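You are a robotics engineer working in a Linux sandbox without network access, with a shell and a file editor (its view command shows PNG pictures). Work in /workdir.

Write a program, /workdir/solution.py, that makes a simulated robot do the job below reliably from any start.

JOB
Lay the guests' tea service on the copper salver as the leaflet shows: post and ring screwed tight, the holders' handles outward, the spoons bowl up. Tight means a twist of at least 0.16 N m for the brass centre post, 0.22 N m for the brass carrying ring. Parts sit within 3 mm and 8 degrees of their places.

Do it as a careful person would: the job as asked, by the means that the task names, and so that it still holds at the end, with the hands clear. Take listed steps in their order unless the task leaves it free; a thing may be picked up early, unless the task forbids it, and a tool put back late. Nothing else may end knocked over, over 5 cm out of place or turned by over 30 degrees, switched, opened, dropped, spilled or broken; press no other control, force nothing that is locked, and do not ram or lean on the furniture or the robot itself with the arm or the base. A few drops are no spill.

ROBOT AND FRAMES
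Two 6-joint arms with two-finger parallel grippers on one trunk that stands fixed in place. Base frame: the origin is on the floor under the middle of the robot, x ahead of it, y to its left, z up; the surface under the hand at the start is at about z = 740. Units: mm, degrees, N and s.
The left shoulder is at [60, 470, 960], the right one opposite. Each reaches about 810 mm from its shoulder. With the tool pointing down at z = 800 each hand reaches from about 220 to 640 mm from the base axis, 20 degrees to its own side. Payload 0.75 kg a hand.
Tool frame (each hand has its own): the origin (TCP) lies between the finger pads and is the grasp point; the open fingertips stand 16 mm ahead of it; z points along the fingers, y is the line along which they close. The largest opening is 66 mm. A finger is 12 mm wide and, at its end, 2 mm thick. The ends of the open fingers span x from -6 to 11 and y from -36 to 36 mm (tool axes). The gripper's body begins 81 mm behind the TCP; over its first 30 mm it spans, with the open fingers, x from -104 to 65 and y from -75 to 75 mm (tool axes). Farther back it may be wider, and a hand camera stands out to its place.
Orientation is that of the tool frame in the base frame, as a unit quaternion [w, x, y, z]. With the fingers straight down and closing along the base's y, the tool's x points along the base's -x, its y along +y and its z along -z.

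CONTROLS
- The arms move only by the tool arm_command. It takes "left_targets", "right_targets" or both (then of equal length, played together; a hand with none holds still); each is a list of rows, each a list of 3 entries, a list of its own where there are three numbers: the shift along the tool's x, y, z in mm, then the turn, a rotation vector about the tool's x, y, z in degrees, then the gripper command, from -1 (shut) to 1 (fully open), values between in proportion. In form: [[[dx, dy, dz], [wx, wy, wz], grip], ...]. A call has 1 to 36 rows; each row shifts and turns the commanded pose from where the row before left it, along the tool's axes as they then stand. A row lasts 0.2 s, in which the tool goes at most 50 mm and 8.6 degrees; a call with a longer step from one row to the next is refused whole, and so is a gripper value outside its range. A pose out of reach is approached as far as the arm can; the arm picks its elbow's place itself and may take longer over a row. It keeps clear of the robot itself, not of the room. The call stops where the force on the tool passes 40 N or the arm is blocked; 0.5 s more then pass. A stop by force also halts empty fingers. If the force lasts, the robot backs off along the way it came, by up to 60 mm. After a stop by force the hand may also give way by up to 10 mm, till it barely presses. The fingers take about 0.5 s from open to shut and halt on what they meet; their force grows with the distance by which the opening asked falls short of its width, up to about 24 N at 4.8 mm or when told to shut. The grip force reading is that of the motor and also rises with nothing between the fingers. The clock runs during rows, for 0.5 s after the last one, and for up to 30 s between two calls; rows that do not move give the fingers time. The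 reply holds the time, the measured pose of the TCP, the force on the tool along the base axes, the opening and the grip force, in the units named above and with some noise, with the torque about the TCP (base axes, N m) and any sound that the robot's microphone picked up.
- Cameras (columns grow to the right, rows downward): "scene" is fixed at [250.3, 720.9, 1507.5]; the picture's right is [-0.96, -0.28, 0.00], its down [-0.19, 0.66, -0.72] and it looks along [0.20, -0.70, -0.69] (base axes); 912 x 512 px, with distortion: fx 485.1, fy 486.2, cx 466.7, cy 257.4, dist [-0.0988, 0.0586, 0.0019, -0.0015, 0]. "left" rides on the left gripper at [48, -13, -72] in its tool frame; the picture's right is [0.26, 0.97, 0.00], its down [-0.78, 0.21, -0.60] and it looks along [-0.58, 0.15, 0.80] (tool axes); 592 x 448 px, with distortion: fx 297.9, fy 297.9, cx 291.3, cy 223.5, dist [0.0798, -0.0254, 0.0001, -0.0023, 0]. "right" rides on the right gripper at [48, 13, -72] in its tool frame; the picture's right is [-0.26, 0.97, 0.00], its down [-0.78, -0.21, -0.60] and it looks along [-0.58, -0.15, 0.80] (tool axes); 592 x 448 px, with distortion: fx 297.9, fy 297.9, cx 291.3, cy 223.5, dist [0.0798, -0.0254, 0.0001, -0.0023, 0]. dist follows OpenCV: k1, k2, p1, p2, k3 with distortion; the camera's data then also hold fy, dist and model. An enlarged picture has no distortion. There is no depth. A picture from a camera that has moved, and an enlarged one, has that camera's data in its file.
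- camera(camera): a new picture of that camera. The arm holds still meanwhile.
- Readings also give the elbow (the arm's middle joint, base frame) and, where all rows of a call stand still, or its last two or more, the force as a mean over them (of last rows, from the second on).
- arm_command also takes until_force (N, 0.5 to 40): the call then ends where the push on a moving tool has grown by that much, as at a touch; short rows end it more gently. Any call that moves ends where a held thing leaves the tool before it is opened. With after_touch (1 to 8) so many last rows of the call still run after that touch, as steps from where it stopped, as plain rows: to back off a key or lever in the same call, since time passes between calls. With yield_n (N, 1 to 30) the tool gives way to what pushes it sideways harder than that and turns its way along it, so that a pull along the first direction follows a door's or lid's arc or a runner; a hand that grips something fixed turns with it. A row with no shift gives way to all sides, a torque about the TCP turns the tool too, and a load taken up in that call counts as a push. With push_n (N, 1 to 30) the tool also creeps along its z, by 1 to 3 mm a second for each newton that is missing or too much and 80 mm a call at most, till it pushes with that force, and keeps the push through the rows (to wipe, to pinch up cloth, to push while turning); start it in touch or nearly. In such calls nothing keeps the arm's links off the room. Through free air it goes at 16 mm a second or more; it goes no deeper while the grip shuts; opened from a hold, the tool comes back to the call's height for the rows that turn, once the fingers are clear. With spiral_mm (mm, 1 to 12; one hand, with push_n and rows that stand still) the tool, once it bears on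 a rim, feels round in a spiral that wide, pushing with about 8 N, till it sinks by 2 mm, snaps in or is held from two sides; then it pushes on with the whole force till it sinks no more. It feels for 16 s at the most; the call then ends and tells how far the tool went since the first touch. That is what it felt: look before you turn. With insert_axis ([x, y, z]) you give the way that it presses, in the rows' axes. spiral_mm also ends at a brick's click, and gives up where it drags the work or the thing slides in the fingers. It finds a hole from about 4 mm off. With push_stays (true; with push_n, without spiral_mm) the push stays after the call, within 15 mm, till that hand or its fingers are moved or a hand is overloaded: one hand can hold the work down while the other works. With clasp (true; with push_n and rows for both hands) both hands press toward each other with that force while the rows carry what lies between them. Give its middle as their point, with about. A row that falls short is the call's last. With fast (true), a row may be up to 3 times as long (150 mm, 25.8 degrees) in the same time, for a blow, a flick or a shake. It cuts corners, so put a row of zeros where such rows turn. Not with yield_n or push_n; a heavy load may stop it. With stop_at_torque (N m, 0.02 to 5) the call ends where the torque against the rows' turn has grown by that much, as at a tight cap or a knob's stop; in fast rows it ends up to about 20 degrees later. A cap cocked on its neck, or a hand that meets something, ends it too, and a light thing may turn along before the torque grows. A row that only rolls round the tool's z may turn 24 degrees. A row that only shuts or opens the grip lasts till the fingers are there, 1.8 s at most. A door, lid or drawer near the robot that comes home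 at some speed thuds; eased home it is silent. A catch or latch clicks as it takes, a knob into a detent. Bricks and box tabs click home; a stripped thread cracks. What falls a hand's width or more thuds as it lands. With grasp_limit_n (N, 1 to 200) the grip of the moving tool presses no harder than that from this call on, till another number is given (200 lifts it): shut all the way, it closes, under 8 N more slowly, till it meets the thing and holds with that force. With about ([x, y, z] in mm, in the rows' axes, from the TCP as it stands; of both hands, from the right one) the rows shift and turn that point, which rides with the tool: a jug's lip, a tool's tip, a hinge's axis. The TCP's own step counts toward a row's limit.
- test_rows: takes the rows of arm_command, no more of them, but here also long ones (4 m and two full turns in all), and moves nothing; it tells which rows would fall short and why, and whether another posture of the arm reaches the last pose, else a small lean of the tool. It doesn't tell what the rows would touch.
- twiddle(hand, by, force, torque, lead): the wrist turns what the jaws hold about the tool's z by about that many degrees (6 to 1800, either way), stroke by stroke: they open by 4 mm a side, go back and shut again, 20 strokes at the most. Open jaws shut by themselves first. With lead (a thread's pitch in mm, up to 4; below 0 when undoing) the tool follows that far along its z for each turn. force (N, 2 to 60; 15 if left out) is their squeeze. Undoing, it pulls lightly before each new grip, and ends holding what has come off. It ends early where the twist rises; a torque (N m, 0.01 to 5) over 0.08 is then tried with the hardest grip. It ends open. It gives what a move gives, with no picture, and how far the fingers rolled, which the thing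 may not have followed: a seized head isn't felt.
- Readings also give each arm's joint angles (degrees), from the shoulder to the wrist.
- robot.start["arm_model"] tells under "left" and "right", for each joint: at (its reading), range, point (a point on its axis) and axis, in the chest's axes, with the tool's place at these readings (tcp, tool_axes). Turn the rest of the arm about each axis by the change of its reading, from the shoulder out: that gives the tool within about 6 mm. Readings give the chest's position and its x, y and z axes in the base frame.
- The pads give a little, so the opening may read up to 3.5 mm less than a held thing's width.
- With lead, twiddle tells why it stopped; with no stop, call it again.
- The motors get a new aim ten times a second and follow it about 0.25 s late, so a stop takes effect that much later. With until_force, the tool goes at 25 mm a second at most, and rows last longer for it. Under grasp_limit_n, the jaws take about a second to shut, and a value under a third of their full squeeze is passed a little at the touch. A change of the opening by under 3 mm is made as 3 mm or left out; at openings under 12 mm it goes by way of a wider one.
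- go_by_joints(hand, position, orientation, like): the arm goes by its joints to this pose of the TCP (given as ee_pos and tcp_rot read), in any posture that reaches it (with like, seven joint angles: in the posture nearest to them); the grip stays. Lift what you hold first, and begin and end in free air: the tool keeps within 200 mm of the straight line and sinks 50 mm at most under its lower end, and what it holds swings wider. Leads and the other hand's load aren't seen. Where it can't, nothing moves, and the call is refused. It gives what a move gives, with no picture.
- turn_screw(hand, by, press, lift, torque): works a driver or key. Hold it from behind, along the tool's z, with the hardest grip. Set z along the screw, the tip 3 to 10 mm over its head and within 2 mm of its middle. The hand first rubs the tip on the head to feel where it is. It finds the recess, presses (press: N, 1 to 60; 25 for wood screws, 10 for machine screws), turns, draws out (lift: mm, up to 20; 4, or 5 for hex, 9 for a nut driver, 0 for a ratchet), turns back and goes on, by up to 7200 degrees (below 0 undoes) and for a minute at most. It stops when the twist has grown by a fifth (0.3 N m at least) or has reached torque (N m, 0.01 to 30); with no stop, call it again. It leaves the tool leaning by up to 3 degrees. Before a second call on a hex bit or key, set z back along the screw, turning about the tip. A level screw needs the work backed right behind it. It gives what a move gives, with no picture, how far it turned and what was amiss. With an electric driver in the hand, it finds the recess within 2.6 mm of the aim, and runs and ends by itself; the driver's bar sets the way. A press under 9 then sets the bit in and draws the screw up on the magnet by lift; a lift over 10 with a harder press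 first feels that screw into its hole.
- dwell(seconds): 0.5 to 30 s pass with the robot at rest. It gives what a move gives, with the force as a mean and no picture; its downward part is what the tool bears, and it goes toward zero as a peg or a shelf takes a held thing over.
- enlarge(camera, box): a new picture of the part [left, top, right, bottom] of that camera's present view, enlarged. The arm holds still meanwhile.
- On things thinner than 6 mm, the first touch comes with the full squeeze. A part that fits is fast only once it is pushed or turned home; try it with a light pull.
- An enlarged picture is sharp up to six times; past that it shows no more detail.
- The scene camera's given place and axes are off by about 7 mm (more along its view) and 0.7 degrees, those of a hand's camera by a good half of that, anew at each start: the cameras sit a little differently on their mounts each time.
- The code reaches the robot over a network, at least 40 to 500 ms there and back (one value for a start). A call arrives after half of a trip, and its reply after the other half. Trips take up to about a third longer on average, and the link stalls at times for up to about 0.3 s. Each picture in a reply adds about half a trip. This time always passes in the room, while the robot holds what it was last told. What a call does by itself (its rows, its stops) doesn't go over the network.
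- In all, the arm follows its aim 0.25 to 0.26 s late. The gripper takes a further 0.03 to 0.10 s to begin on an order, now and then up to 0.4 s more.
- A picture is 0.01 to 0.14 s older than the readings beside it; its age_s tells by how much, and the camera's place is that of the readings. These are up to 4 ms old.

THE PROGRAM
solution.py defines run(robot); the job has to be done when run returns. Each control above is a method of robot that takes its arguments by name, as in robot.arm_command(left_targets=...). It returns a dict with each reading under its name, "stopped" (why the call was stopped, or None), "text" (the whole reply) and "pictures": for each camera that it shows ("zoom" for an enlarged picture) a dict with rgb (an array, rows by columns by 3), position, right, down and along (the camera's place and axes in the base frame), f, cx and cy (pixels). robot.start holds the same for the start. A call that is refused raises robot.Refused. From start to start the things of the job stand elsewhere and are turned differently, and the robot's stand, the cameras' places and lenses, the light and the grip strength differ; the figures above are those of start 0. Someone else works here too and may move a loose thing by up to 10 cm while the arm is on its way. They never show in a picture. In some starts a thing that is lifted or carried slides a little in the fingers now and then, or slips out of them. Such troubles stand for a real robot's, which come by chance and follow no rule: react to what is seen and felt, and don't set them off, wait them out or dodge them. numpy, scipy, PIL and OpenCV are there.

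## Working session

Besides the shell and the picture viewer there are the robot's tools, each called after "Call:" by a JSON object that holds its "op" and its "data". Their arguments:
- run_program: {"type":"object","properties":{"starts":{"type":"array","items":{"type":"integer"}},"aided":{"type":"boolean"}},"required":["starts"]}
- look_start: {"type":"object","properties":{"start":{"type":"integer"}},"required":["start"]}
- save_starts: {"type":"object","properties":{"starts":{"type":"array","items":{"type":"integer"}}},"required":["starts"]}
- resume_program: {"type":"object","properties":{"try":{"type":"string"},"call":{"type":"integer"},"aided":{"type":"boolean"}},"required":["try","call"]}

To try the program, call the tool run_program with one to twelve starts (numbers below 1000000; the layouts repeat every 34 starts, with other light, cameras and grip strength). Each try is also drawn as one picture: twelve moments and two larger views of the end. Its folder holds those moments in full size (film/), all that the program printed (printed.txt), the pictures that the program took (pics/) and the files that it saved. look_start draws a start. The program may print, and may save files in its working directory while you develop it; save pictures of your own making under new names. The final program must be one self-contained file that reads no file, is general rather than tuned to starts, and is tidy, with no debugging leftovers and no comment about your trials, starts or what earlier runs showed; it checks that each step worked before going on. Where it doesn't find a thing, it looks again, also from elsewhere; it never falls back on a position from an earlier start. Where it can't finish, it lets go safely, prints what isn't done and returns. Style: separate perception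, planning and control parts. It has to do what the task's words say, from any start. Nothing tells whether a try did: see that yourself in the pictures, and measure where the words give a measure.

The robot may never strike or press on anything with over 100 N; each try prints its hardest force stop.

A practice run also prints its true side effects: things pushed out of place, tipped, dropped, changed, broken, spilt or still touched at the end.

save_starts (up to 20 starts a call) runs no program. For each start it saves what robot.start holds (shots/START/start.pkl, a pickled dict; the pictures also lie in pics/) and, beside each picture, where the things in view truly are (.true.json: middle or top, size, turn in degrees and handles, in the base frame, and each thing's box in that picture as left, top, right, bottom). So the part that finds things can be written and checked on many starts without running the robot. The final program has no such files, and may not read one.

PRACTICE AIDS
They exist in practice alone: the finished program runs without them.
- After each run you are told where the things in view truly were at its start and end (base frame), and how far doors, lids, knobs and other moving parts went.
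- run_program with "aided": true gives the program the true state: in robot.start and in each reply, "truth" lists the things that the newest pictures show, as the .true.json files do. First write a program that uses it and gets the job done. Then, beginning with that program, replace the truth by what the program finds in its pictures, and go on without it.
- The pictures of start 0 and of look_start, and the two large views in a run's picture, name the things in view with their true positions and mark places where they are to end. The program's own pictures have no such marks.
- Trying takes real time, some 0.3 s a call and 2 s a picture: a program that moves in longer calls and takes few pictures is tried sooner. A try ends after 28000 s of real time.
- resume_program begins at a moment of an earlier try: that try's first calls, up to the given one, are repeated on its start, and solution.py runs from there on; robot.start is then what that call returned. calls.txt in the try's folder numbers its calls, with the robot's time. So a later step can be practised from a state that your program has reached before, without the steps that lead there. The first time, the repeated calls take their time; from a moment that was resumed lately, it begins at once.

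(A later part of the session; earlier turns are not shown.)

```bash
cd /workdir; sed -n 1,420p src/c_perception.py
```

```text
# ======================================================================================================================
# Perception
# ======================================================================================================================

RANDOM = np.random.default_rng(0)
DIRECTIONS = 8          # edge directions that the response maps tell apart
TEMPLATE_SIZE = 64
TOLL = 15               # the response that clutter gives by chance, which mustn't add up over many views


class View:
    """One undistorted picture of a hand's camera. `mount` and `camera` are filled in by the calibration.

    `beside` tells of the other hand, where that is in the picture: its name, its tool's pose and its opening.
    """

    def __init__(self, hand, picture, joints, opening):
        self.hand, self.joints, self.opening = hand, joints, opening
        self.focal, self.centre = float(picture["f"]), np.array([picture["cx"], picture["cy"]], np.float32)
        self.size = np.array(picture["rgb"].shape[1::-1])
        image = cv2.GaussianBlur(picture["rgb"].astype(np.float32), (0, 0), 0.6)
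        red, green, blue = cv2.split(image)
        total = red + green + blue + 40
        self.features = cv2.merge([np.sqrt(total / 3 - 5) * 0.094, (blue - red) / total * 1.5, (green - red) / total * 2.5])
        self.mount = self.camera = self.maps = self.salver_due = self.beside = None

    @property
    def tool(self):
        return self.camera @ inverse(self.mount)

    def project(self, points):
        return self.focal * points[..., :2] / np.maximum(points[..., 2:], 1) + self.centre

    def sees(self, points):
        """Whether points of the camera's frame are in the picture and not behind a finger or the other hand."""
        pixels = self.project(points)
        seen = (points[:, 2] > 20) & np.all((pixels > 5) & (pixels < self.size - 6), 1)
        seen[seen] = ~fingers_hide(carry(self.mount, points[seen]), self.mount[:3, 3], self.opening, 0.9)
        if self.beside:
            hand, tool, opening = self.beside
            back = inverse(tool) @ self.camera
            behind, eye = carry(back, points[seen]), back[:3, 3]
            seen[seen] = ~(fingers_hide(behind, eye, opening, 2) | GRIPPER_BODY[hand].hides(behind, eye, 4))
        return seen

    def visible_edges(self, shape, pose, others=(), pixels_apart=4.0):
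        """The edge samples in view of a shape at a pose in the camera's frame, behind others (shape, pose)."""
        eye = inverse(pose)[:3, 3]
        return self.shown(shape.edges(eye, pixels_apart * norm(eye - shape.centre) / self.focal), pose, others)

    def shown(self, samples, pose, others):
        samples = samples[self.sees(carry(pose, samples[:, :3]))]
        for other, other_pose in others:
            back = inverse(other_pose)
            samples = samples[~other.hides(carry(back @ pose, samples[:, :3]), back[:3, 3])]
        return samples

    def nearest_edges(self, pixels, along, spread):
        """For each pixel, how far across its direction the most likely edge lies, and how clear that edge is."""
        across = np.column_stack([along[:, 1], -along[:, 0]])
        reach = np.ceil(2.5 * spread) + 2
        offsets = np.arange(-reach, reach + 0.1, 0.5)
        taps = (pixels[:, None, None] + offsets[:, None, None] * across[:, None, None]
                + np.array([-1.5, 0, 1.5])[:, None] * along[:, None, None]).reshape(len(pixels), -1, 2)
        profile = cv2.remap(self.features, taps.astype(np.float32), None, cv2.INTER_LINEAR,
                            borderMode=cv2.BORDER_REPLICATE).reshape(len(pixels), -1, 3, 3).mean(2)
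        slope, offsets = norm(profile[:, 2:] - profile[:, :-2]), offsets[2:-2]
        before, here, after = slope[:, :-2], slope[:, 1:-1], slope[:, 2:]
        merit = ((here >= after) & (here > before)) * here / (here + 0.06) * np.exp(-0.5 * (offsets / spread) ** 2)
        best = np.arange(len(pixels)), merit.argmax(1)
        before, here, after = before[best], here[best], after[best]
        distance = offsets[best[1]] + 0.25 * (before - after) / np.minimum(before - 2 * here + after, -1e-9)
        found = merit[best] > 0
        return np.where(found, distance, 0), found * here ** 2 / (here ** 2 + 0.04 ** 2)

    def misfit(self, samples, pose, spread):
        """Each sample's distance to its edge in the picture, the edge's clarity and the distance's rate of change."""
        points, tangents = carry(pose, samples[:, :3]), samples[:, 3:6] @ pose[:3, :3].T
        slant = points[:, :2] / points[:, 2:]
        along = unit(tangents[:, :2] - slant * tangents[:, 2:])
        distance, clarity = self.nearest_edges(self.project(points), along, spread)
        rate = np.column_stack([along[:, 1], -along[:, 0], along[:, 0] * slant[:, 1] - along[:, 1] * slant[:, 0]])
        rate = (rate * self.focal / points[:, 2:]) @ pose[:3, :3]
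        return distance, clarity, np.hstack([rate, np.cross(samples[:, :3], rate)])

    def response_maps(self):
        """For each direction, by how many per cent an edge near each pixel beats chance; zero on the fingers."""
        if self.maps is None:
            gx, gy = (cv2.Sobel(self.features, cv2.CV_32F, dx, 1 - dx) / 8 for dx in (1, 0))
            xx, yy, xy = (cv2.GaussianBlur(product.sum(2), (0, 0), 0.9) for product in (gx * gx, gy * gy, gx * gy))
            power, angle = np.hypot(xx - yy, 2 * xy), np.arctan2(2 * xy, xx - yy)
            strength = power / (power + 0.015 ** 2) * power / (xx + yy + 1e-9)
            maps = np.array([cv2.GaussianBlur(cv2.dilate(strength * np.maximum(-np.cos(angle - double), 0) ** 2,
                                                         np.ones((3, 3))), (0, 0), 1.3) for double in circle(DIRECTIONS)])
            maps -= 0.15 + 0.6 * cv2.blur(maps.mean(0), (15, 15))
            columns, rows = np.meshgrid(*(np.linspace(0, size - 1, size // 6) for size in self.size))
            rays = np.column_stack([(np.column_stack([columns.ravel(), rows.ravel()]) - self.centre) / self.focal,
                                    np.ones(rows.size)])
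            clear = self.sees(300 * rays).reshape(rows.shape) if self.mount is not None else np.ones(rows.shape)
            self.maps = (100 * maps * (cv2.resize(clear.astype(np.float32), tuple(self.size.tolist())) > 0.9)).astype(np.int8)
            self.maps[:, [0, -1]] = self.maps[:, :, [0, -1]] = 0
        return self.maps

    def discount(self, shape, pose):
        """Takes the edges of a known shape at a pose out of the response maps."""
        pose, known = inverse(self.camera) @ pose, np.zeros(self.size[::-1], np.uint8)
        if self.sees(carry(pose, shape.rims[::9, :3])).any():
            columns, rows = self.project(carry(pose, self.visible_edges(shape, pose, (), 1.5)[:, :3])).round().astype(int).T
            known[rows, columns] = 1
            known = cv2.dilate(known, np.ones((5, 5), np.uint8)) > 0
            self.response_maps()[:, known] = np.minimum(self.response_maps()[:, known], TOLL)

    def response(self, samples, poses, toll=0):
        """The mean response of edge samples (one set, or a set for each pose) at poses in the camera's frame.

        Each sample that is in view pays a `toll`.
        """
        samples, poses = samples.astype(np.float32, copy=False), poses.astype(np.float32)
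        points = poses[:, :3, :3] @ np.swapaxes(samples[..., :3], -1, -2) + poses[:, :3, 3:]
        tangents = poses[:, :3, :3] @ np.swapaxes(samples[..., 3:6], -1, -2)
        depth = np.maximum(points[:, 2], 1)
        x, y = points[:, 0] / depth, points[:, 1] / depth
        angle = np.arctan2(tangents[:, 1] - y * tangents[:, 2], tangents[:, 0] - x * tangents[:, 2])
        width, height = self.size.tolist()
        index = ((angle * (DIRECTIONS / np.pi) + (DIRECTIONS + 0.5)).astype(np.int32) % DIRECTIONS * height
                 + np.clip(y * self.focal + (self.centre[1] + 0.5), 0, height - 1).astype(np.int32)) * width
        index += np.clip(x * self.focal + (self.centre[0] + 0.5), 0, width - 1).astype(np.int32)
        responses = self.response_maps().ravel()[index]
        return np.sum((responses - np.int8(toll) * (responses != 0)) * samples[..., 6], 1) / (100 * samples[..., 6].sum(-1))


def fit(edges_at, poses_of, start, mean, information, spreads):
    """Gauss-Newton on the distances between modelled and pictured edges, with a normal prior on the parameters.

    poses_of(parameters) lists poses in a camera's frame; edges_at(poses) lists the view and the edge samples of each.
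    Returns the parameters, their information matrix, and the matches: for each pose, the weights of the matched and of
    the visible samples, and the sum of their responses.
    """
    state, nudges = start.copy(), np.vstack([np.zeros(len(start)), 1e-5 * np.eye(len(start))])
    for spread in spreads:
        terms = edges_at(poses_of(state))
        for _ in range(2):
            total, pull, matches = information.copy(), information @ (mean - state), []
            for (view, samples), poses in zip(terms, poses_of(state + nudges)):
                if len(samples) < 4:
                    matches.append((0.0, 0.0, 0.0))
                    continue
                distance, clarity, rate = view.misfit(samples, poses[0], spread)
                weight = samples[:, 6] * clarity / (1 + (distance / (0.8 * spread)) ** 2) ** 2
                weight *= min(1, 130 / (weight.sum() + 1e-9)) / spread ** 2
                rate = rate @ to_step(inverse(poses[0]) @ poses[1:]).T / 1e-5
                total += rate.T @ (rate * weight[:, None])
                pull += rate.T @ (weight * distance)
                response = view.response(samples, poses[:1])[0] if spread == 1 else 0
                matches.append((samples[:, 6] @ (clarity * (np.abs(distance) < 1)), *samples[:, 6].sum() * np.array([1, response])))
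            state = state + np.linalg.solve(total, pull)
    return state, total, np.array(matches)


NO_MATCHES = np.zeros((1, 3))


def support(matches):
    """The share of the visible edge samples that lie on edges of the pictures; low where few are visible."""
    matched, visible, _ = np.reshape(matches, (-1, 3)).sum(0)
    return matched / (visible + 4)


def presence(matches):
    """How surely a fitted thing is there: about 1 if it is, even in a blurred picture, and under 0.5 by chance."""
    matched, visible, responded = np.reshape(matches, (-1, 3)).sum(0)
    return (matched + responded) / (visible + 12)


def explore(score, mean, spread, count, keep):
    """A random search about the mean, which then narrows; returns the best few parameter sets."""
    trials = mean + np.vstack([np.zeros(len(mean)), RANDOM.normal(size=(count, len(mean))) @ spread.T])
    best = trials[np.argsort(-np.concatenate([score(part) for part in np.array_split(trials, count // 5000 + 1)]))[:16]]
    for scale in (0.3, 0.15, 0.07, 0.03):
        trials = best[:, None] + scale * RANDOM.normal(size=(len(best), 40, len(mean))) @ spread.T
        trials[:, 0] = best
        scores = score(trials.reshape(-1, len(mean))).reshape(len(best), -1)
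        best = trials[np.arange(len(best)), scores.argmax(1)]
    return best[np.argsort(-scores.max(1))[:keep]]


def carry_samples(pose, samples, weight):
    return np.column_stack([carry(pose, samples[:, :3]), samples[:, 3:6] @ pose[:3, :3].T, weight * samples[:, 6]])


def thinned(samples, count):
    return samples[np.linspace(0, len(samples) - 1, count).astype(int)]


class Calibration:
    """A Kalman filter over both arms' joint offsets, give and camera mounts, and the places of mat and salver."""

    ARM = {"left": 0, "right": 16}
    ARM_SPREAD = np.r_[np.array([1.5, 1, 1.5, 3, 1.5, 3.5]) * DEG, np.array([0.15, 0.3, 0.7, 0.7]) * DEG,
                       4, 4, 4, np.full(3, 0.5 * DEG)]
    VIEW_SPREAD = np.r_[0.7, 0.7, 0.7, np.full(3, 0.13 * DEG)]      # what is left unexplained in a single view
    RIDER_WEIGHT = 0.4          # of the edges of a thing on the salver, whose place there is less sure

    def __init__(self):
        self.state = np.r_[np.zeros(32), 460, 120, 0, 0, 0, 0]
        self.covariance = np.diag(np.r_[self.ARM_SPREAD, self.ARM_SPREAD, 70, 80, 3 * DEG, 0.5, 0.5, 0.3 * DEG] ** 2)

    def joint_errors(self, hand, joints, state=None):
        """By how much the true joint angles exceed the readings."""
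        own = (self.state if state is None else state)[..., self.ARM[hand]:]
        errors = own[..., :6] + 0 * joints
        errors[..., 1:5] += own[..., 6:10] * weight_torques(hand, joints)[..., 1:5]
        return errors

    def mount(self, hand, state=None):
        return CAMERA_MOUNT[hand] @ to_pose((self.state if state is None else state)[..., self.ARM[hand]:][..., 10:16])

    def mat(self, state=None):
        state = self.state if state is None else state
        return shift(state[..., 32], state[..., 33], MAT_Z) @ turn(Z, state[..., 34])

    def salver(self, state=None):
        state = self.state if state is None else state
        return self.mat(state) @ shift(state[..., 35], state[..., 36]) @ turn(Z, state[..., 37])

    def camera(self, view, state):
        tool = tool_pose(view.hand, view.joints + self.joint_errors(view.hand, view.joints, state))
        return tool @ self.mount(view.hand, state) @ to_pose(state[..., 38:])

    def doubts(self, pushed=0.0, shaken=None):
        """The spreads to add to the state's, followed by those of a single view.

        They are wider where the salver may have been `pushed` so far, or where the arm of a `shaken` hand is mistrusted.
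        """
        spreads = np.r_[np.zeros(35), pushed, pushed, min(pushed / 150, 9 * DEG), self.VIEW_SPREAD * (2 if shaken else 1)]
        if shaken:
            spreads[self.ARM[shaken]:][:10] = 0.2 * self.ARM_SPREAD[:10]
        return spreads

    def loosen_salver(self, distance):
        self.covariance = self.covariance + np.diag(self.doubts(distance)[:38] ** 2)

    def loosen_mat(self, distance):
        self.covariance[32:35, 32:35] += np.diag([distance, distance, distance / 400]) ** 2

    def push_salver(self, motion):
        self.state[35:37] += (motion @ self.mat()[:3, :3])[:2]
        self.loosen_salver(norm(motion) / 4)

    def fit_mount(self, view):
        """Finds where the camera sits on the hand, from the outline of the open, empty fingers."""
        outline = thinned(fingers_shape(view.opening).rims[:, [0, 1, 2, 3, 4, 5, 13]], 130)

        def poses_of(state):
            return [inverse(self.mount(view.hand, state))]

        start, = explore(lambda states: view.response(outline, poses_of(states)[0]), self.state,
                         1.2 * np.linalg.cholesky(self.covariance), 4000, 1)
        state, information, matches = fit(lambda poses: [(view, outline)], poses_of, start, self.state,
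                                          np.linalg.inv(self.covariance), (3, 2, 1, 1))
        view.maps = None
        if support(matches) > 0.6:
            self.state, self.covariance = state, np.linalg.inv(information)
        return support(matches) > 0.6

    def locate(self, view, things, held=None):
        """Finds the view's camera from the mat, the salver and what sits on it, and learns from it.

        Returns whether they were seen. Where the fit is poor, the arm is mistrusted, and then the salver's place.
        """
        view.mount, view.camera = self.mount(view.hand), self.camera(view, np.r_[self.state, np.zeros(6)])

        def poses_of(state):
            back = inverse(self.camera(view, state))
            return [back @ self.salver(state), back @ self.mat(state)]

        def edges_at(poses):
            bodies = [(SALVER, poses[0])] + [(thing.kind.shape, poses[0] @ inverse(self.salver()) @ thing.pose)
                                             for thing in things if thing.place is not None]
            riding = len(bodies)
            bodies += [(thing.kind.shape, poses[1] @ inverse(self.mat()) @ thing.pose) for thing in things if thing.place is None]
            bodies += [(held[0].shape, inverse(view.mount) @ held[1])] if held else []
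            samples = [carry_samples(inverse(poses[0]) @ pose, view.visible_edges(shape, pose, bodies[:i] + bodies[i + 1:], 7),
                                     self.RIDER_WEIGHT if i else 1) for i, (shape, pose) in enumerate(bodies[:riding])]
            return [(view, np.vstack(samples)), (view, view.visible_edges(MAT, poses[1], bodies, 7))]

        state, information, matches = self.fit_view(view, poses_of, edges_at, self.doubts())
        view.salver_due = matches[0, 1]
        if support(matches) < 0.68 and matches[:, 1].sum() > 80:
            other = self.fit_view(view, poses_of, edges_at, self.doubts(shaken=view.hand))
            if support(other[2]) > support(matches) + 0.03:
                state, information, matches = other
        for pushed, gain in ((8, 0.04), (25, 0.08), (55, 0.08)):
            if view.salver_due > 60 and support(matches[0]) < 0.5:
                other = self.fit_view(view, poses_of, edges_at, self.doubts(pushed))
                if (support(other[2][0]) > support(matches[0]) + gain and presence(other[2][0]) > 0.7 + gain
                        and other[2][0, 0] > 12 * pushed ** 0.5):
                    state, information, matches = other
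        if presence(matches) < 0.6 or matches[:, 0].sum() < 10 or matches[0, 1] > 60 and presence(matches[0]) < 0.66:
            return False
        self.state, self.covariance = state[:38], np.linalg.inv(information)[:38, :38]
        view.mount, view.camera = self.mount(view.hand), self.camera(view, state)
        return True

    def fit_view(self, view, poses_of, edges_at, doubts):
        """Fits the state to a view, with a search first where the doubt calls for one. Returns what `fit` does."""
        mean, covariance = np.r_[self.state, np.zeros(6)], np.pad(self.covariance, (0, 6)) + np.diag(doubts ** 2)
        spread, expected = np.linalg.cholesky(covariance), [samples for _, samples in edges_at(poses_of(mean))]
        salver_doubt, doubt = (norm(view.project(carry(guesses @ inverse(pose), 200 * UP)).std(0)) for guesses, pose
                               in zip(poses_of(mean + RANDOM.normal(size=(60, 44)) @ spread.T), poses_of(mean)))
        widest, starts, spreads = max(doubt, salver_doubt * (len(expected[0]) > 20)), [mean], (3, 1.7, 1)
        if widest > 4.5:
            outlines = [thinned(samples if len(samples) > 20 and doubt < 25 else shape.edges(inverse(pose)[:3, 3], 4), 70)
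                        for samples, shape, pose in zip(expected, (SALVER, MAT), poses_of(mean))]
            starts += list(explore(lambda states: sum(map(view.response, outlines, poses_of(states))), mean, 1.2 * spread,
                                   int(np.clip(10 * widest ** 2, 2000, 40000)), 2))
            spreads = (4, 3, 2, 1.4, 1)
        state, information, matches = max((fit(edges_at, poses_of, start, mean, np.linalg.inv(covariance), spreads)
                                           for start in starts), key=lambda result: result[2][:, 0].sum() * support(result[2]))
        matches[:, ::2] *= doubt < 6 or matches[:, 0].sum() > 100
        return state, information, matches


class Thing:
    """A part that has been found. `place` numbers where on the salver it sits, once it does."""

    def __init__(self, kind, pose):
        self.kind, self.pose, self.place, self.tight = kind, pose, None, False

    @property
    def middle(self):
        return carry(self.pose, self.kind.shape.centre)

    @property
    def socketed(self):
        """Whether it is a spoon that stands in a tube or a stand."""
        return self.kind is SPOON and tilt_of(self.pose) < 20 * DEG


class World:
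    """What is known of the table, and the views that show it as it now is. A thing in a hand isn't among its things."""

    def __init__(self):
        self.calibration, self.things, self.views = Calibration(), [], []

    def locate(self, view, held=None):
        """Finds the view's camera. What was measured against the mat or the salver follows their better estimates."""
        mat, salver = self.calibration.mat(), self.calibration.salver()
        seen = self.calibration.locate(view, self.things, held)
        with_mat, with_salver = self.calibration.mat() @ inverse(mat), self.calibration.salver() @ inverse(salver)
        for thing in self.things:
            thing.pose = (with_mat if thing.place is None else with_salver) @ thing.pose
        for earlier in self.views:
            earlier.camera = with_mat @ earlier.camera
        return seen

    def of_kind(self, kind):
        return [thing for thing in self.things if thing.kind is kind]

    def others(self, thing):
        return [other for other in self.things if other is not thing]

    def missing(self):
        return [kind for kind in KINDS if len(self.of_kind(kind)) < kind.count]

    def at_place(self, kind, place):
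        return next((thing for thing in self.of_kind(kind) if thing.place == place), None)

    def sockets(self):
        """The poses of the salver's tubes and of the stands."""
        return np.vstack([self.calibration.salver() @ TUBES, self.calibration.mat() @ STANDS])

    def empty_sockets(self):
        return [pose for pose in self.sockets()
                if all(norm(thing.pose[:2, 3] - pose[:2, 3]) > 12 for thing in self.things if thing.socketed)]

    def place_of(self, thing, slack=1.0):
        """The number of the place on the salver that the thing's pose fits, or None; `slack` scales the tolerances.

        A thing on the stud, on the pin or in a tube is guided by that, so it only has to be about there.
        """
        kind = thing.kind
        slack *= 1 if kind in (HOLDER, GLASS, LID) else 2
        waist, rise = (20 if kind is SPOON else kind.height / 2) * UP, THREAD_DEPTH * (kind in TIGHT and not thing.tight)
        for place, pose in enumerate(self.calibration.salver() @ LAYOUT[kind]):
            local = inverse(pose) @ thing.pose
            x, y, z = carry(local, waist) - waist
            angle = np.hypot(tilt_of(local), yaw_of(local) * (kind is HOLDER))
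            if np.hypot(x, y) < 2.4 * slack and -4 * slack < z < 3.2 * slack + rise and angle < (5.5 if kind is HOLDER else 6.5) * DEG * slack:
                return place
        return None

    def beyond_mat(self, points):
        """How far points lie outside the mat along its x and y; negative inside."""
        local = carry(inverse(self.calibration.mat()), points)[..., :2]
        return np.maximum(MAT_EXTENT[0] - local, local - MAT_EXTENT[1])

    def level(self, points):
        """The height of the table, the mat or the salver's floor under the points."""
        on_salver = norm(points[..., :2] - self.calibration.salver()[:2, 3]) < SALVER_RADIUS
        return np.where(self.beyond_mat(points).max(-1) < 0, MAT_Z + SALVER_FLOOR * on_salver, TABLE_Z)

    def bodies(self, without=None):
        """The shapes and poses of all that is known, but for one thing."""
        return ([(other.kind.shape, other.pose) for other in self.others(without)]
                + [(SALVER, self.calibration.salver()), (MAT, self.calibration.mat())])

    def occluders(self, view, thing=None):
        return [(shape, inverse(view.camera) @ pose) for shape, pose in self.bodies(thing)]


def fit_thing(world, views, kind, pose, spread, thing=None, search=0, frame=None, slack=0.0):
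    """Fits a thing's pose to the views. `spread` is the doubt about its shift and turn in a frame, or about its middle.

    With `search`, so many random poses are tried first; with `slack`, each camera may be that far off to the sides.
    A spoon's hollow may face either way. Returns the pose and the matches.
    """
    frame = shift(*carry(pose, kind.shape.centre)) if frame is None else frame
```

```bash
cd /workdir; sed -n 420,740p src/c_perception.py
```

```text
    frame = shift(*carry(pose, kind.shape.centre)) if frame is None else frame
    backs, others = [inverse(view.camera) for view in views], [world.occluders(view, thing) for view in views]

    def poses_of(state, guess):
        moved = frame @ to_pose(state[..., :6]) @ (inverse(frame) @ guess)
        return [shift(*state[..., 6 + 2 * i:8 + 2 * i].T) @ back @ moved for i, back in enumerate(backs)]

    def edges_at(poses):
        return [(view, view.visible_edges(kind.shape, seen, hiding)) for view, seen, hiding in zip(views, poses, others)]

    spread = np.r_[spread, np.full(2 * len(views) * bool(slack), slack)]
    zero, fits = np.zeros(len(spread)), []
    for guess in (pose, pose @ turn(Z, np.pi))[:1 + (kind is SPOON)]:
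        starts, poses = [zero], functools.partial(poses_of, guess=guess)
        if search:
            outlines = [thinned(kind.shape.edges(inverse(seen)[:3, 3], 2), TEMPLATE_SIZE) for seen in poses(zero)]
            starts += list(explore(lambda states: sum(map(View.response, views, outlines, poses(states))), zero,
                                   np.diag(spread), search, 2))
        for start in starts:
            state, _, matches = fit(edges_at, poses, start, zero, np.diag(spread ** -2), (3, 2, 1.3, 1))
            fits.append((support(matches) - 0.004 * np.sum((state / spread) ** 2),
                         frame @ to_pose(state[:6]) @ inverse(frame) @ guess, matches))
    return max(fits, key=lambda result: result[0])[1:]


def templates(kind, eyes):
    """Sets of edge samples of the kind for viewpoints in its own frame, from a table by direction."""
    towards = unit(eyes - kind.shape.centre)
    keys = (np.round(np.arccos(np.clip(towards[:, 2], -1, 1)) / (10 * DEG)).astype(int) * 24
            + np.round(np.arctan2(towards[:, 1], towards[:, 0]) / (15 * DEG)).astype(int) % 24)
    present, index = np.unique(keys, return_inverse=True)
    for key in set(present.tolist()) - set(kind.templates):
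        eye = carry(turn(Z, key % 24 * 15 * DEG) @ turn(Y, key // 24 * 10 * DEG), 300 * UP) + kind.shape.centre
        samples = kind.shape.edges(eye, EDGE_SPACING)
        share = np.cumsum(samples[:, 6]) / samples[:, 6].sum()
        kind.templates[key] = samples[np.searchsorted(share, (np.arange(TEMPLATE_SIZE) + 0.5) / TEMPLATE_SIZE)]
        kind.templates[key][:, 6] = 1
    return np.array([kind.templates[key] for key in present.tolist()], np.float32), index


def evidence(views, kind, poses, stride=1):
    """How well the views bear out the kind at each of the poses, from every stride-th sample of its templates."""
    total, middles = np.zeros(len(poses)), carry(poses, kind.shape.centre)
    for view in views:
        back = inverse(view.camera)
        ahead = carry(back, middles)
        pixels = view.project(ahead)
        chosen = np.flatnonzero((ahead[:, 2] > 40) & (norm(ahead) < 480) & np.all((pixels > 0) & (pixels < view.size), 1))
        for part in np.array_split(chosen, len(chosen) // 8000 + 1) if len(chosen) else ():
            eyes = np.einsum("nji,nj->ni", poses[part, :3, :3], view.camera[:3, 3] - poses[part, :3, 3])
            table, index = templates(kind, eyes)
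            total[part] += view.response(table[:, ::stride][index], back @ poses[part], TOLL) * np.minimum(1, 300 / norm(ahead[part]))
    return total


def rest_turns(kind, lean):
    """The orientations in which a thing of the kind may rest with that lean."""
    if lean % 180 == 0:
        return turn(Z, circle(12)[:6] if kind.period == np.pi else np.zeros(1)) @ turn(X, lean * DEG)
    spins = (np.pi / 2 + np.array([-0.9, 0.9]) * np.pi / 2) if kind is HOLDER else np.zeros(1)
    heading, spin = grid(circle(30), spins)
    return turn(Z, heading) @ turn(X, lean * DEG) @ turn(Z, spin)


def stood(kind, turns, spots, levels):
    """Poses with the given orientations, their middles over the spots and their lowest points at the levels."""
    middle, lowest = carry(turns, kind.shape.centre), carry(turns, kind.hull)[..., 2].min(-1)
    return shift(spots[:, 0, None] - middle[:, 0], spots[:, 1, None] - middle[:, 1], levels[:, None] - lowest) @ turns


def rest_poses(world, kind, lean, spots):
    """The poses in which a loose thing may rest over the spots, also propped on the mat's edge."""
    turns = rest_turns(kind, lean)
    poses = [stood(kind, turns, spots, world.level(spots))]
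    beyond, mat = world.beyond_mat(spots), world.calibration.mat()
    outward = np.sign(carry(inverse(mat), spots)[:, :2])
    for axis, side, prop in itertools.product((X, Y), (-1, 1), (12 * DEG, 24 * DEG)):
        near = spots[(np.abs(beyond[:, axis] - 12) < 22) & (beyond[:, 1 - axis] < 15) & (outward[:, axis] == side)]
        tipped = turned_about(np.zeros(3), np.cross(UP, mat[:3, axis] * side) * prop) @ turns
        poses.append(stood(kind, tipped, near, np.full(len(near), TABLE_Z)))
    return np.concatenate([group.reshape(-1, 4, 4) for group in poses])


def settled(world, kind, pose):
    """The pose set exactly into a rest on flat ground if it is close to one, else None."""
    lean = min(kind.rests, key=lambda rest: abs(rest * DEG - tilt_of(pose))) * DEG
    middle = carry(pose, kind.shape.centre)
    rest = turned_about(middle, unit(np.cross(UP, pose[:3, 2])) * (lean - tilt_of(pose))) @ pose
    if kind.period == np.pi and np.sin(lean) > 0.5:
        rest = rest @ turn(Z, -np.arctan(rest[2, 0] / rest[2, 1]))
    points = carry(rest, kind.hull)
    gaps = points[:, 2] - world.level(points)
    flat = np.ptp(world.level(np.vstack([points[gaps < gaps.min() + 0.5].mean(0), middle]))) == 0
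    return shift(z=-gaps.min()) @ rest if flat and abs(lean - tilt_of(pose)) < 5 * DEG and -9 < gaps.min() < 4 else None


LOOSE_SPREAD = (4, 4, 3, 6 * DEG, 6 * DEG, 12 * DEG)
RESTING_SPREAD = (4, 4, 0.4, 0.4 * DEG, 0.4 * DEG, 12 * DEG)
VIEW_SLACK = 1.0                # by how much the views of a survey disagree
SEEN, ABSENT = 0.6, 0.42        # the presence from which a known thing counts as seen, and that under which it is gone


def handle_found(world, views, pose, thing=None):
    """The pose of an upright holder, turned to where the views show its handle.

    That of a known holder stays about where it was, unless a view plainly shows that it isn't there.
    """
    spins = wrap(circle(72))
    responses = np.array([view.response(HANDLE_EDGES, inverse(view.camera) @ pose @ turn(Z, spins)) for view in views])
    if thing:
        near = np.abs(spins) < 21 * DEG
        plain = [len(view.shown(HANDLE_EDGES, inverse(view.camera) @ pose, world.occluders(view, thing))) > 0.7 * len(HANDLE_EDGES)
                 for view in views]
        if not any(plain):
            return pose
        responses = responses[plain]
        if responses[:, near].max() > 0.25:
            responses[:, ~near] = -1
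    return pose @ turn(Z, spins[responses.sum(0).argmax()])


def refine(world, views, kind, pose, thing=None):
    """Fits a loose thing near the pose, as resting flat if the views allow it. Returns the pose and its matches."""
    merits = {view: view.sees(carry(inverse(view.camera) @ pose, kind.skin[::10])).mean()
              * (1 - norm(view.camera[:3, 3] - pose[:3, 3]) / 600) for view in views}
    views = sorted((view for view in views if merits[view] > max(0.08, 0.5 * max(merits.values()))), key=merits.get)[-3:]
    if not views:
        return pose, NO_MATCHES
    if kind is HOLDER and tilt_of(pose) < 40 * DEG and not thing:
        pose = handle_found(world, views, pose)
    slack = VIEW_SLACK * (len(views) > 1)
    pose, matches = fit_thing(world, views, kind, pose, LOOSE_SPREAD, thing, 300, slack=slack)
    rest = settled(world, kind, pose)
    if rest is not None:
        rest = handle_found(world, views, rest, thing) if kind is HOLDER and tilt_of(rest) < DEG else rest
        sunk = rest[2, 3] > pose[2, 3] + 2
        rest, rest_matches = fit_thing(world, views, kind, rest, RESTING_SPREAD, thing, slack=slack)
        if support(rest_matches) > support(matches) - (0.15 if sunk else 0.06):
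            return rest, rest_matches
    return pose, matches


def overlaps(kind, pose, thing):
    """Whether a thing of the kind at the pose would take up another one's room."""
    inner = kind.shape.centre + 0.7 * (kind.skin[::4] - kind.shape.centre)
    points = carry(inverse(thing.pose) @ pose, inner)
    return np.mean(np.all(points @ thing.kind.faces[:, :3].T + thing.kind.faces[:, 3] < 0, 1)) > 0.12


def busy_spots(world, views, low, high, step=4.0):
    """The spots of a region of the mat's frame that no view shows to be bare and that some view shows at all."""
    x, y = grid(np.arange(low[0], high[0], step), np.arange(low[1], high[1], step))
    spots = carry(world.calibration.mat(), np.column_stack([x, y, np.full(len(x), 8.0)]))
    bare, shown = np.zeros(len(spots), bool), np.zeros(len(spots), bool)
    for view in views:
        maps, ahead = view.response_maps(), carry(inverse(view.camera), spots)
        to_edge = cv2.distanceTransform(((maps.max(0) < 30) & maps.any(0)).astype(np.uint8), cv2.DIST_L2, 3)
        column, row = np.clip(view.project(ahead), 0, view.size - 1).astype(int).T
        seen = maps[:, row, column].any(0) & (ahead[:, 2] > 40) & (norm(ahead) < 480)
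        bare |= seen & (to_edge[row, column] * ahead[:, 2] / view.focal > 30)
        shown |= seen
    return spots[shown & ~bare]


def distinctness(world, views, kind, pose):
    """How well the edges of a thing at the pose stand out from clutter; nothing for a glass without its blue band."""
    responses, weights, tints = [0.0], [1.0], [[-1.0]]
    for view in views:
        seen = inverse(view.camera) @ pose
        samples = view.visible_edges(kind.shape, seen, world.occluders(view), 2)
        if norm(seen[:3, 3]) < 450 and len(samples) > 20:
            band = carry(seen, GLASS_BAND)
            columns, rows = view.project(band[view.sees(band)]).round().astype(int).T
            responses, weights = responses + [view.response(samples, seen[None])[0]], weights + [samples[:, 6].sum()]
            tints.append(np.max([view.features[rows + i, columns + j, 1] for i, j in zip(*grid(*[np.arange(-1, 2)] * 2))], 0))
    return np.average(responses, weights=weights) * (kind is not GLASS or np.percentile(np.concatenate(tints), 88) > 0.03)


def detect(world, views, kind, lean, spots, least):
    """Adds to the world the things of the kind with that lean which the views show, while some are missing.

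    Their support and distinctness have to add up to the `least`.
    """
    for thing in world.things:
        if thing.place is None and thing.kind is not SPOON:
            spots = spots[norm(spots[:, :2] - thing.middle[:2]) > 0.75 * thing.kind.hull[:, 1].max() + 4]
    if not len(spots) or len(world.of_kind(kind)) >= kind.count:
        return
    poses = rest_poses(world, kind, lean, spots)
    poses = poses[np.argsort(-evidence(views, kind, poses, 6))[:max(3000, len(poses) // 40)]]
    scores = evidence(views, kind, poses)
    candidates = []
    for _ in range(kind.count - len(world.of_kind(kind)) + 4):
        if not len(poses) or scores.max() < 0.03:
            break
        pose = poses[scores.argmax()]
        apart = norm(carry(poses, kind.shape.centre) - carry(pose, kind.shape.centre)) > 14
        poses, scores = poses[apart], scores[apart]
        pose, matches = refine(world, views, kind, pose)
        if support(matches) > 0.45 * least and matches[:, 0].sum() > 25:
            candidates.append((support(matches) + distinctness(world, views, kind, pose), pose))
    for merit, pose in sorted(candidates, key=lambda candidate: -candidate[0]):
        if (merit > least and len(world.of_kind(kind)) < kind.count
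                and not any(overlaps(kind, pose, thing) for thing in world.things)):
            world.things.append(Thing(kind, pose))
            for view in views:
                view.discount(kind.shape, pose)


def fit_spoon(world, views, pose, thing=None):
    """Fits a spoon that stands in a stand or a tube near the pose, however it leans. Returns the pose and its matches."""
    socket = min(world.sockets(), key=lambda socket: norm(socket[:2, 3] - pose[:2, 3]))
    if norm(socket[:2, 3] - pose[:2, 3]) > 12:
        return pose, NO_MATCHES
    fits = []
    for spins in [[yaw_of(pose)]] * bool(thing) + [circle(24)[:12]]:
        lean, heading, spin = grid(np.array([0, 4 * DEG]), circle(6), spins)
        poses = shift(*socket[:3, 3]) @ turn(Z, heading) @ turn(X, lean) @ turn(Z, spin - heading)
        fits.append(fit_thing(world, views, SPOON, poses[evidence(views, SPOON, poses).argmax()],
                              (0.8, 0.8, 0.5, 2.5 * DEG, 2.5 * DEG, 10 * DEG), thing, 300, shift(*socket[:3, 3] + 20 * UP)))
    return fits[-1] if support(fits[-1][1]) > support(fits[0][1]) + 0.1 else fits[0]


def fit_seated(world, views, kind, pose, thing=None):
    """Fits a thing that stands near the pose, in or on another one; as sitting level if the views allow it.

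    Returns its pose and the matches.
    """
    if kind is SPOON:
        return fit_spoon(world, views, pose, thing)
    if kind is HOLDER:
        pose = handle_found(world, views, pose, thing)
    elif kind.period and not thing:
        spun = pose @ turn(Z, circle(72)[:36])
        pose = spun[evidence(views, kind, spun).argmax()]
    pose, matches = fit_thing(world, views, kind, pose, (2, 2, 3, 3 * DEG, 3 * DEG, 6 * DEG), thing, 300)
    height = MAT_Z + LAYOUT[kind][0, 2, 3]
    if kind not in TIGHT and tilt_of(pose) < 7 * DEG and abs(pose[2, 3] - height) < 4:
        level = shift(*carry(pose, kind.height / 2 * UP)[:2], height) @ turn(Z, yaw_of(pose))
        level, level_matches = fit_thing(world, views, kind, level, RESTING_SPREAD, thing, 300)
        if support(level_matches) > support(matches) - 0.05:
            return level, level_matches
    return pose, matches


def measure(world, views, thing):
    """Corrects the pose of a known thing, if the views show it there. Returns the matches."""
    if thing.place is not None or thing.socketed:
        pose, matches = fit_seated(world, views, thing.kind, thing.pose, thing)
    else:
        pose, matches = refine(world, views, thing.kind, thing.pose, thing)
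    if presence(matches) > SEEN:
        thing.pose = pose
    return matches


def vanished(world, view):
    """The known things of which the view should show a good part, and that aren't there."""
    gone = []
    for thing in world.things:
        pose = inverse(view.camera) @ thing.pose
        if norm(pose[:3, 3]) < 330 and view.sees(carry(pose, thing.kind.skin[::10])).mean() > 0.6:
            samples = view.visible_edges(thing.kind.shape, pose, world.occluders(view, thing))
            if samples[:, 6].sum() > 60:
                distance, clarity, _ = view.misfit(samples, pose, 2.0)
                if samples[:, 6] @ (clarity * (np.abs(distance) < 2)) < 0.5 * samples[:, 6].sum():
                    fitted = fit_thing(world, [view], thing.kind, thing.pose, LOOSE_SPREAD, thing, 300)
                    gone += [thing] * int(presence(fitted[1]) < ABSENT)
    return gone


USUAL_RESTS = ((HOLDER, 0), (DISH, 0), (LID, 0), (GLASS, 0), (POST, 0), (RING, 0), (RING, 99), (GLASS, 86))


def recognise(world, low, high, least, anyhow):
    """Adds the missing things that the world's views show in a region of the mat's frame; `least` is as for detect.

    With `anyhow`, they may also be on the salver, or lie in a way that only a fall brings about.
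    """
    salver, spots = world.calibration.salver(), busy_spots(world, world.views, low, high)
    for view, (shape, pose) in itertools.product(world.views, world.bodies()):
        view.discount(shape, pose)
    seats = [(SPOON, socket) for socket in world.empty_sockets() if anyhow or norm((socket - salver)[:2, 3]) > SALVER_RADIUS]
    seats += [(kind, pose) for kind in KINDS[:-1] if anyhow
              for place, pose in enumerate(salver @ LAYOUT[kind]) if not world.at_place(kind, place)]
    fits = [(kind, *fit_seated(world, world.views, kind, seat)) for kind, seat in seats if kind in world.missing()]
    for kind, pose, matches in sorted(fits, key=lambda fitted: -presence(fitted[2])):
        if kind in world.missing() and presence(matches) > (0.76 if anyhow else SEEN):
            world.things.append(Thing(kind, pose))
            world.things[-1].place = world.place_of(world.things[-1])
    x, y, _ = carry(inverse(world.calibration.mat()), spots).T
    pictured = (x > LEAFLET_FOOT - 8) & (y > LEAFLET_SPAN[0]) & (y < LEAFLET_SPAN[1] - 75)
    spots = spots[~pictured & (anyhow | (norm(spots[:, :2] - salver[:2, 3]) > SALVER_RADIUS + 8))]
    unusual = tuple((kind, lean) for kind in KINDS for lean in kind.rests if (kind, lean) not in USUAL_RESTS + ((SPOON, 0),))
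    for kind, lean in USUAL_RESTS + unusual * anyhow:
        detect(world, world.views, kind, lean, spots, least)


HELD_SPREAD = (2.5, 0.8, 2, 3 * DEG, 5 * DEG, 5 * DEG)
EDGE_ON_SPREAD = (0.2, 0.8, 0.2, 3 * DEG, 0.1 * DEG, 2 * DEG)       # a hand's own camera can't tell how a spoon swings


def fit_held(world, views, kind, in_hand):
    """The pose in the tool's frame of a thing between the fingers, near the given one; None if it isn't seen there.

    The first of the views is that of the hand itself.
    """
    tool, opening = views[0].tool, views[0].opening
    spread = np.array(EDGE_ON_SPREAD if kind is SPOON and len(views) == 1 else HELD_SPREAD)
    for looseness, search in ((1, 300), (2.2, 3000), (5, 10000)):
        pose, matches = fit_thing(world, views, kind, tool @ in_hand, looseness * spread, search=search, frame=tool)
        width, middle = pinch(carry(inverse(tool) @ pose, kind.fine_skin), opening + 8)
        if min(presence(matches), presence(matches[-1])) > SEEN + 0.04 * looseness and abs(width - opening) < 5 and abs(middle) < 3:
            return inverse(tool) @ pose
    return None
```

```bash
cd /workdir/dev; cat rp.py; echo ------; cat t68.py; echo -----; cat t67.py 2>/dev/null | head -50; echo -----; cat harness.py; cat lg.sh
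```

```text
# replay helpers: from rp import *
import sys,os,glob
exec(open('/workdir/dev/core.py').read()); exec(open('/workdir/dev/harness.py').read())
sys.path.insert(0,'/workdir'); from montage import montage
def rundir(r):
    if isinstance(r,str) and '_' in r: return '/workdir/runs/'+r
    return glob.glob(f'/workdir/runs/{int(r):03d}_*')[0]
def look(r,n,locate=True):
    d=rundir(r); cal,things,held,hand,joints,opening,f,c,*bs=load(f'{d}/look_{n}.pkl')
    rgb=cv2.imread(f'{d}/look_{n}.png')[...,::-1]; v=View(hand,dict(rgb=rgb,f=f,cx=c[0],cy=c[1]),joints,opening); v.rgb=rgb; v.call=n; v.beside=bs[0] if bs else None
    w=World(); w.calibration,w.things=cal,things
    if locate: v.ok=w.locate(v,held)
    return w,v,held
def looks(r): return sorted(int(f.split('_')[-1][:-4]) for f in glob.glob(rundir(r)+'/look_*.pkl'))
def crop(im,v,p,half,k):
    u=(v.project(carry(inverse(v.camera),p))*k).astype(int); x0=int(np.clip(u[0]-half,0,max(0,im.shape[1]-2*half))); y0=int(np.clip(u[1]-half,0,max(0,im.shape[0]-2*half))); return im[y0:y0+2*half,x0:x0+2*half]
def survey(r,lo,hi):
    vs=[]
    for n in looks(r):
        if lo<=n<=hi:
            w,v,held=look(r,n); vs.append((v,w.calibration.mat()))
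    for v,m in vs: v.camera=w.calibration.mat()@inverse(m)@v.camera
    w.views=[v for v,m in vs]; return w
------
from rp import *
import re
TR={46:[-2,0,0,6],48:[-2,0,-1,1],49:[0,1,0,0],50:[0,0,-1,-1],51:[0,-1,-1,0]}
for s,tr in TR.items():
    r=f'034_start{s}'; txt=open(rundir(r)+'/out.txt').read(); L=set(looks(r))
    ev={}
    for m in re.finditer(r'\[(\d+) [^\]]*\] LOWER short.*?\[(\d+) [^\]]*\] PLACE (\w+) (\w+)',txt,re.S):
        if m[3]=='holder' and m[4]!='None': ev[int(m[4])]=int(m[2])
    for seat,n in ev.items():
        w,v,held=look(r,n); S=w.calibration.salver()@SEATS[seat]
        t=min(w.of_kind(HOLDER),key=lambda t:norm(t.pose[:3,3]-S[:3,3]))
        y=lambda p: round(yaw_of(inverse(S)@p)/DEG,1)
        a=[fit_seated(w,[v],HOLDER,t.pose,t)[0] for _ in range(3)]
        spins=np.arange(-20,20.1,0.5)*DEG
        R=v.response(HANDLE_EDGES,inverse(v.camera)@a[0]@turn(Z,spins)); 
        print(s,seat,n,'true',tr[seat],'hand',y(t.pose),'fit',[y(p) for p in a],'handle',y(a[0]@turn(Z,spins[R.argmax()])),R.max().round(2),'shown',round(len(v.shown(HANDLE_EDGES,inverse(v.camera)@a[0],w.occluders(v,t)))/len(HANDLE_EDGES),2))
-----
from rp import *
for r,n in (('034_start48',514),('034_start48',518),('034_start48',521),('034_start48',541),('034_start49',563),('034_start49',567)):
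    w,v,held=look(r,n)
    t=min(w.of_kind(HOLDER),key=lambda t:norm(t.pose[:2,3]-([538,95] if '48' in r else [516,104])))
    pose=shift(*t.pose[:3,3])@turn(Z,(2 if '48' in r else -85)*DEG); spins=wrap(circle(72))
    R=v.response(HANDLE_EDGES,inverse(v.camera)@pose@turn(Z,spins)); near=abs(spins)<21*DEG
    print(r,n,'shown',len(v.shown(HANDLE_EDGES,inverse(v.camera)@pose,w.occluders(v,t)))/len(HANDLE_EDGES),'near',R[near].max().round(2),round(spins[near][R[near].argmax()]/DEG),'far',R[~near].max().round(2),round(spins[~near][R[~near].argmax()]/DEG))
-----
# ---------------------------------------------------------------- dev harness
import sys, pickle, time, io, traceback, os
np.set_printoptions(suppress=True, linewidth=220, precision=2)
class _P(pickle.Pickler):
    def persistent_id(s, o):
        if isinstance(o, Kind): return 'kind:' + o.name
        if isinstance(o, Tap): return 'robot'
class _U(pickle.Unpickler):
    def persistent_load(s, i): return s.robot if i == 'robot' else {k.name: k for k in KINDS}[i[5:]]
    def find_class(s, m, n): return globals()[n] if n in ('Job','World','Arm','Thing','Calibration','View','Grasp','Place','Transfer') else super().find_class(m, n)
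def dump(o, f):
    for c in (Job, World, Arm, Thing, Calibration, View, Grasp, Place, Transfer):
        c.__module__ = 'devmod'; setattr(sys.modules.setdefault('devmod', type(sys)('devmod')), c.__name__, c)
    with open(f, 'wb') as h: _P(h).dump(o)
def load(f, robot=None):
    u = _U(open(f, 'rb')); u.robot = robot; return u.load()
class Tap:
    def __init__(s, robot): s.robot, s.start, s.Refused, s.n, s.last, s.t, s.verbose = robot, robot.start, robot.Refused, 0, robot.start, 0, False
    def __getattr__(s, name):
        def call(**k):
            s.n += 1
            r = getattr(s.robot, name)(**k)
            if 'time_s' in r: s.last, s.t = r, r['time_s']
            if r.get('pictures'): s.pic = list(r['pictures'].values())[0]
            if r.get('stopped') or 'sound' in r or 'heard' in r.get('text', '') or s.verbose: log('  !', name, r.get('stopped'), [l for l in r['text'].split('\n') if not l.startswith(('left', 'right', 'chest', 'time'))])
            return r
        return call
TAP = None
def log(*a): print(f'[{TAP.n} {TAP.t:.0f}s {time.process_time():.0f}c]' if TAP else '', *a, flush=True)
def pstr(p): return f'{p[:3,3].round(1)} t{tilt_of(p)/DEG:.1f} y{yaw_of(p)/DEG:.0f}'
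def sstr(p): return to_step(p) / [1, 1, 1, DEG, DEG, DEG]
def wrap_fn(owner, name, after=None, before=None):
    f = getattr(owner, name) if owner else globals()[name]
    def g(*a, **k):
        if before: before(*a, **k)
        r = f(*a, **k)
        if after: after(r, *a, **k)
        return r
    setattr(owner, name, g) if owner else globals().__setitem__(name, g)
def overlay(view, rgb, items, k=1.5):
    im = cv2.resize(np.ascontiguousarray(rgb[..., ::-1]), None, fx=k, fy=k, interpolation=cv2.INTER_CUBIC); b = inverse(view.camera)
    for shape, pose, col in items:
        s = view.visible_edges(shape, b @ pose, [(a, b @ c) for a, c, _ in items if c is not pose], 6 / k)
        for p in view.project(carry(b @ pose, s[:, :3])): cv2.circle(im, tuple((((p + .5) * k - .5) * 16).astype(int).tolist()), 11, col, -1, cv2.LINE_AA, 4)
    return im
def world_items(w): return [(SALVER, w.calibration.salver(), (255, 0, 255)), (MAT, w.calibration.mat(), (255, 0, 255))] + [(t.kind.shape, t.pose, (0, 255, 0)) for t in w.things]
def checkpoint(job, extra=None):
    v, job.world.views = job.world.views, []
    dump((job, extra), f'state_{TAP.n}.pkl'); job.world.views = v; log('checkpoint', TAP.n)
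def trace():
    def pic(v, arm):
        v.call = TAP.n; cv2.imwrite(f'look_{TAP.n}.png', TAP.pic['rgb'][..., ::-1])
    wrap_fn(Arm, 'picture', pic)
    def loc(r, w, v, held=None):
        log(' locate', v.hand, r, 'mat', w.calibration.state[32:] / [1, 1, DEG, 1, 1, DEG], 'trim', sstr(inverse(tool_pose(v.hand, v.joints + w.calibration.joint_errors(v.hand, v.joints))) @ v.tool), 'tool', v.tool[:3, 3].round())
    def loc0(w, v, held=None):
        dump((w.calibration, w.things, held, v.hand, v.joints, v.opening, v.focal, v.centre, v.beside), f'look_{v.call}.pkl')
    wrap_fn(World, 'locate', loc, loc0)
    wrap_fn(None, 'refine', lambda r, w, vs, kind, pose, *a, **k: log('  refine', kind.name, pstr(r[0]), 'moved', (r[0][:3, 3] - pose[:3, 3]).round(1), 'sup', round(support(r[1]), 2), 'pre', round(presence(r[1]), 2), r[1][:, 1].round()))
    last = {}
    wrap_fn(None, 'fit_thing', lambda r, *a, **k: last.update(m=r[1], p=r[0]))
    wrap_fn(None, 'fit_held', lambda r, w, v, kind, ih: log('  held', kind.name, *(('change', sstr(r @ inverse(ih)).round(1), 'foot', r[:3, 3].round(1), 'dfoot', (r - ih)[:3, 3].round(1), pstr(v[0].tool @ r)) if r is not None else ('NOT SEEN',)), 'sup', round(support(last['m']), 2), 'pre', round(presence(last['m']), 2), last['m'][:, 1].round(), 'gap', v[0].opening))
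    wrap_fn(None, 'fit_seated', lambda r, w, vs, kind, pose, *a, **k: log('  seated', kind.name, pstr(r[0]), 'moved', (r[0][:3, 3] - pose[:3, 3]).round(1), 'sup', round(support(r[1]), 2), 'pre', round(presence(r[1]), 2), r[1][:, 1].round()))
    wrap_fn(None, 'vanished', lambda r, *a: r and log('  VANISHED', [(t.kind.name, pstr(t.pose)) for t in r]))
    wrap_fn(None, 'recognise', lambda r, w, lo, hi, le, a: log('RECOGNISE', lo, hi, le, a, len(w.views), 'views; missing', [k.name for k in w.missing()], *([f'\n    T {t.kind.name} {t.middle.round()} t{tilt_of(t.pose)/DEG:.0f} {t.place}' for t in w.things if not hasattr(t, 'told') and not setattr(t, 'told', 1)])))
    def po(r, w, t, *a):
        l = min(inverse(w.calibration.salver() @ LAYOUT[t.kind]) @ t.pose, key=lambda p: norm(p[:3, 3])); h = t.kind.height / 2 * UP
        log('PLACE', t.kind.name, r, 'off', (carry(l, h) - h).round(1), f'tilt {tilt_of(l)/DEG:.1f} yaw {yaw_of(l)/DEG:.0f}')
    wrap_fn(World, 'place_of', po)
    wrap_fn(Job, 'fill', None, lambda job, kind, name: (checkpoint(job), log('FILL', kind.name, name)))
    wrap_fn(Setback, '__init__', lambda r, s, m: log('SETBACK', m))
    def sl(r, arm, tool, speed=STEADY, point=TCP, *a, **k):
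        log('   slide', speed, 'err', carry(arm.tool, point) - carry(tool, point), sstr(inverse(tool) @ arm.tool)[3:], 'F', arm.readings['wrist_force'])
    wrap_fn(Arm, 'slide', sl)
    n0 = [0]
    wrap_fn(Arm, 'settle', lambda r, arm, tool, point=TCP, *a, **k: log('   settle', TAP.n - n0[0], 'err', carry(arm.tool, point) - carry(tool, point)), lambda *a, **k: n0.__setitem__(0, TAP.n))
    wrap_fn(Arm, 'dip', lambda r, arm, tool, point, b: log('   dip err', carry(arm.tool, point) - carry(tool, point), 'F', arm.readings['wrist_force']))
    wrap_fn(Arm, 'twist', lambda r, arm, ax, ang, p: log('   twist', round(ang / DEG), p, r, 'roll', round(arm.reading[5] / DEG), arm.tool[:3, 3], 'F', arm.readings['wrist_force'], arm.gap))
    wrap_fn(Job, 'close_on', lambda r, job, t, tool: t.kind in TIGHT and log('  runout', job.grasp.runout.round(1), job.grasp.pose[:3, 3]))
    wrap_fn(Job, 'inspect', None, lambda job: (checkpoint(job), log('FILL inspect')))
    wrap_fn(None, 'plan_pull', lambda r, w: log('plan pull', r and (r[0], r[1][:3, 3], r[2])))
    wrap_fn(None, 'plan_watch', lambda r, w, c, h, j, p, a: log('plan watch', len(r) and (tool_pose(h, r[0]) @ CAMERA_MOUNT[h])[:3, 3] - p[:3, 3], a))
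    wrap_fn(Job, 'beside_socket', lambda r, job, p: job.held.kind is SPOON and log('  LOWER beside', r, (carry(job.arm.tool @ job.in_hand, p.depth * UP) - p.pose[:3, 3])[:2]))
    wrap_fn(Job, 'draw_out', lambda r, job, d: log('  DRAWN'))
    wrap_fn(Job, 'lower', lambda r, *a: log('  LOWER short', round(r, 1)))
    wrap_fn(Arm, 'set_opening', lambda r, arm, o, *a, **k: log('   grip', o, 'gap', arm.gap, arm.readings['grasp_force']))
    wrap_fn(None, 'plan_transfer', lambda r, *a: log('plan', r and (r.thing.kind.name, pstr(r.thing.pose), r.hand, round(r.cost, 1), r.via and r.via.pose[:3, 3])))
    wrap_fn(None, 'plan_grip', lambda r, w, p, *a: log(' grip', r and (r[0], 'w', grasps_of(p.thing.kind)[r[0]].width, r[1][:3, 3], r[1][:3, 2])))
    wrap_fn(None, 'plan_release', lambda r, c, h, g, *a: log(' release', r and (r[0].name, pstr(r[1]), (r[1] @ g.pose)[:3, 2])))
def trace_follow():
    st={}
    def b(arm,way,*a,**k): st['q']=arm.joints; st['r']=arm.reading; st['t']=TAP.t
    def a(r,arm,way,speed,*a,**k):
        g=np.atleast_2d(way)[-1]; log('      f',round(speed),'want',(g-st['q'])/DEG,'err',(arm.joints-g)/DEG)
    wrap_fn(Arm,'follow',a,b)
true_run = run
def resume(robot, path):
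    job, _ = load(path, robot); job.uncalibrated = []
    job.lay(); job.finish(); log('DUE', [(k.name, n) for k, n in job.due()])
def main(robot): true_run(robot)
def run(robot):
    global TAP
    sys.stdout = open('out.txt', 'w'); TAP = Tap(robot); trace()
    try: main(TAP)
    except Exception: traceback.print_exc(file=sys.stdout)
    log('end')
#!/bin/bash
# lg.sh RUN [brief|mid|all] [from] [to]
f=/workdir/runs/$1/out.txt; m=${2:-brief}
case $m in
brief) p='FILL|PLACE|SETBACK|RECOG|    T |VANISH|NOT SEEN|  ! |Trace|Error|  File|DUE|Not done|laid|Giving|end$|LOWER';;
mid) p='FILL|PLACE|SETBACK|RECOG|    T |VANISH|  ! |Trace|Error|  File|DUE|Not done|laid|Giving|end$|LOWER|plan|held|seated|refine|grip|release|False';;
all) p='.';;
esac
awk -v a=${3:-0} -v b=${4:-99999} '{ if (match($0,/^\[[0-9]+ /)) n=substr($0,2,RLENGTH-2)+0; if (n>=a && n<=b) print }' $f | grep -E "$p" | sed -e 's/np.float64//g; s/np.int64//g; s/array//g; s/  */ /g; s/ [0-9]*c\]/]/' | cut -c1-${W:-170}
```

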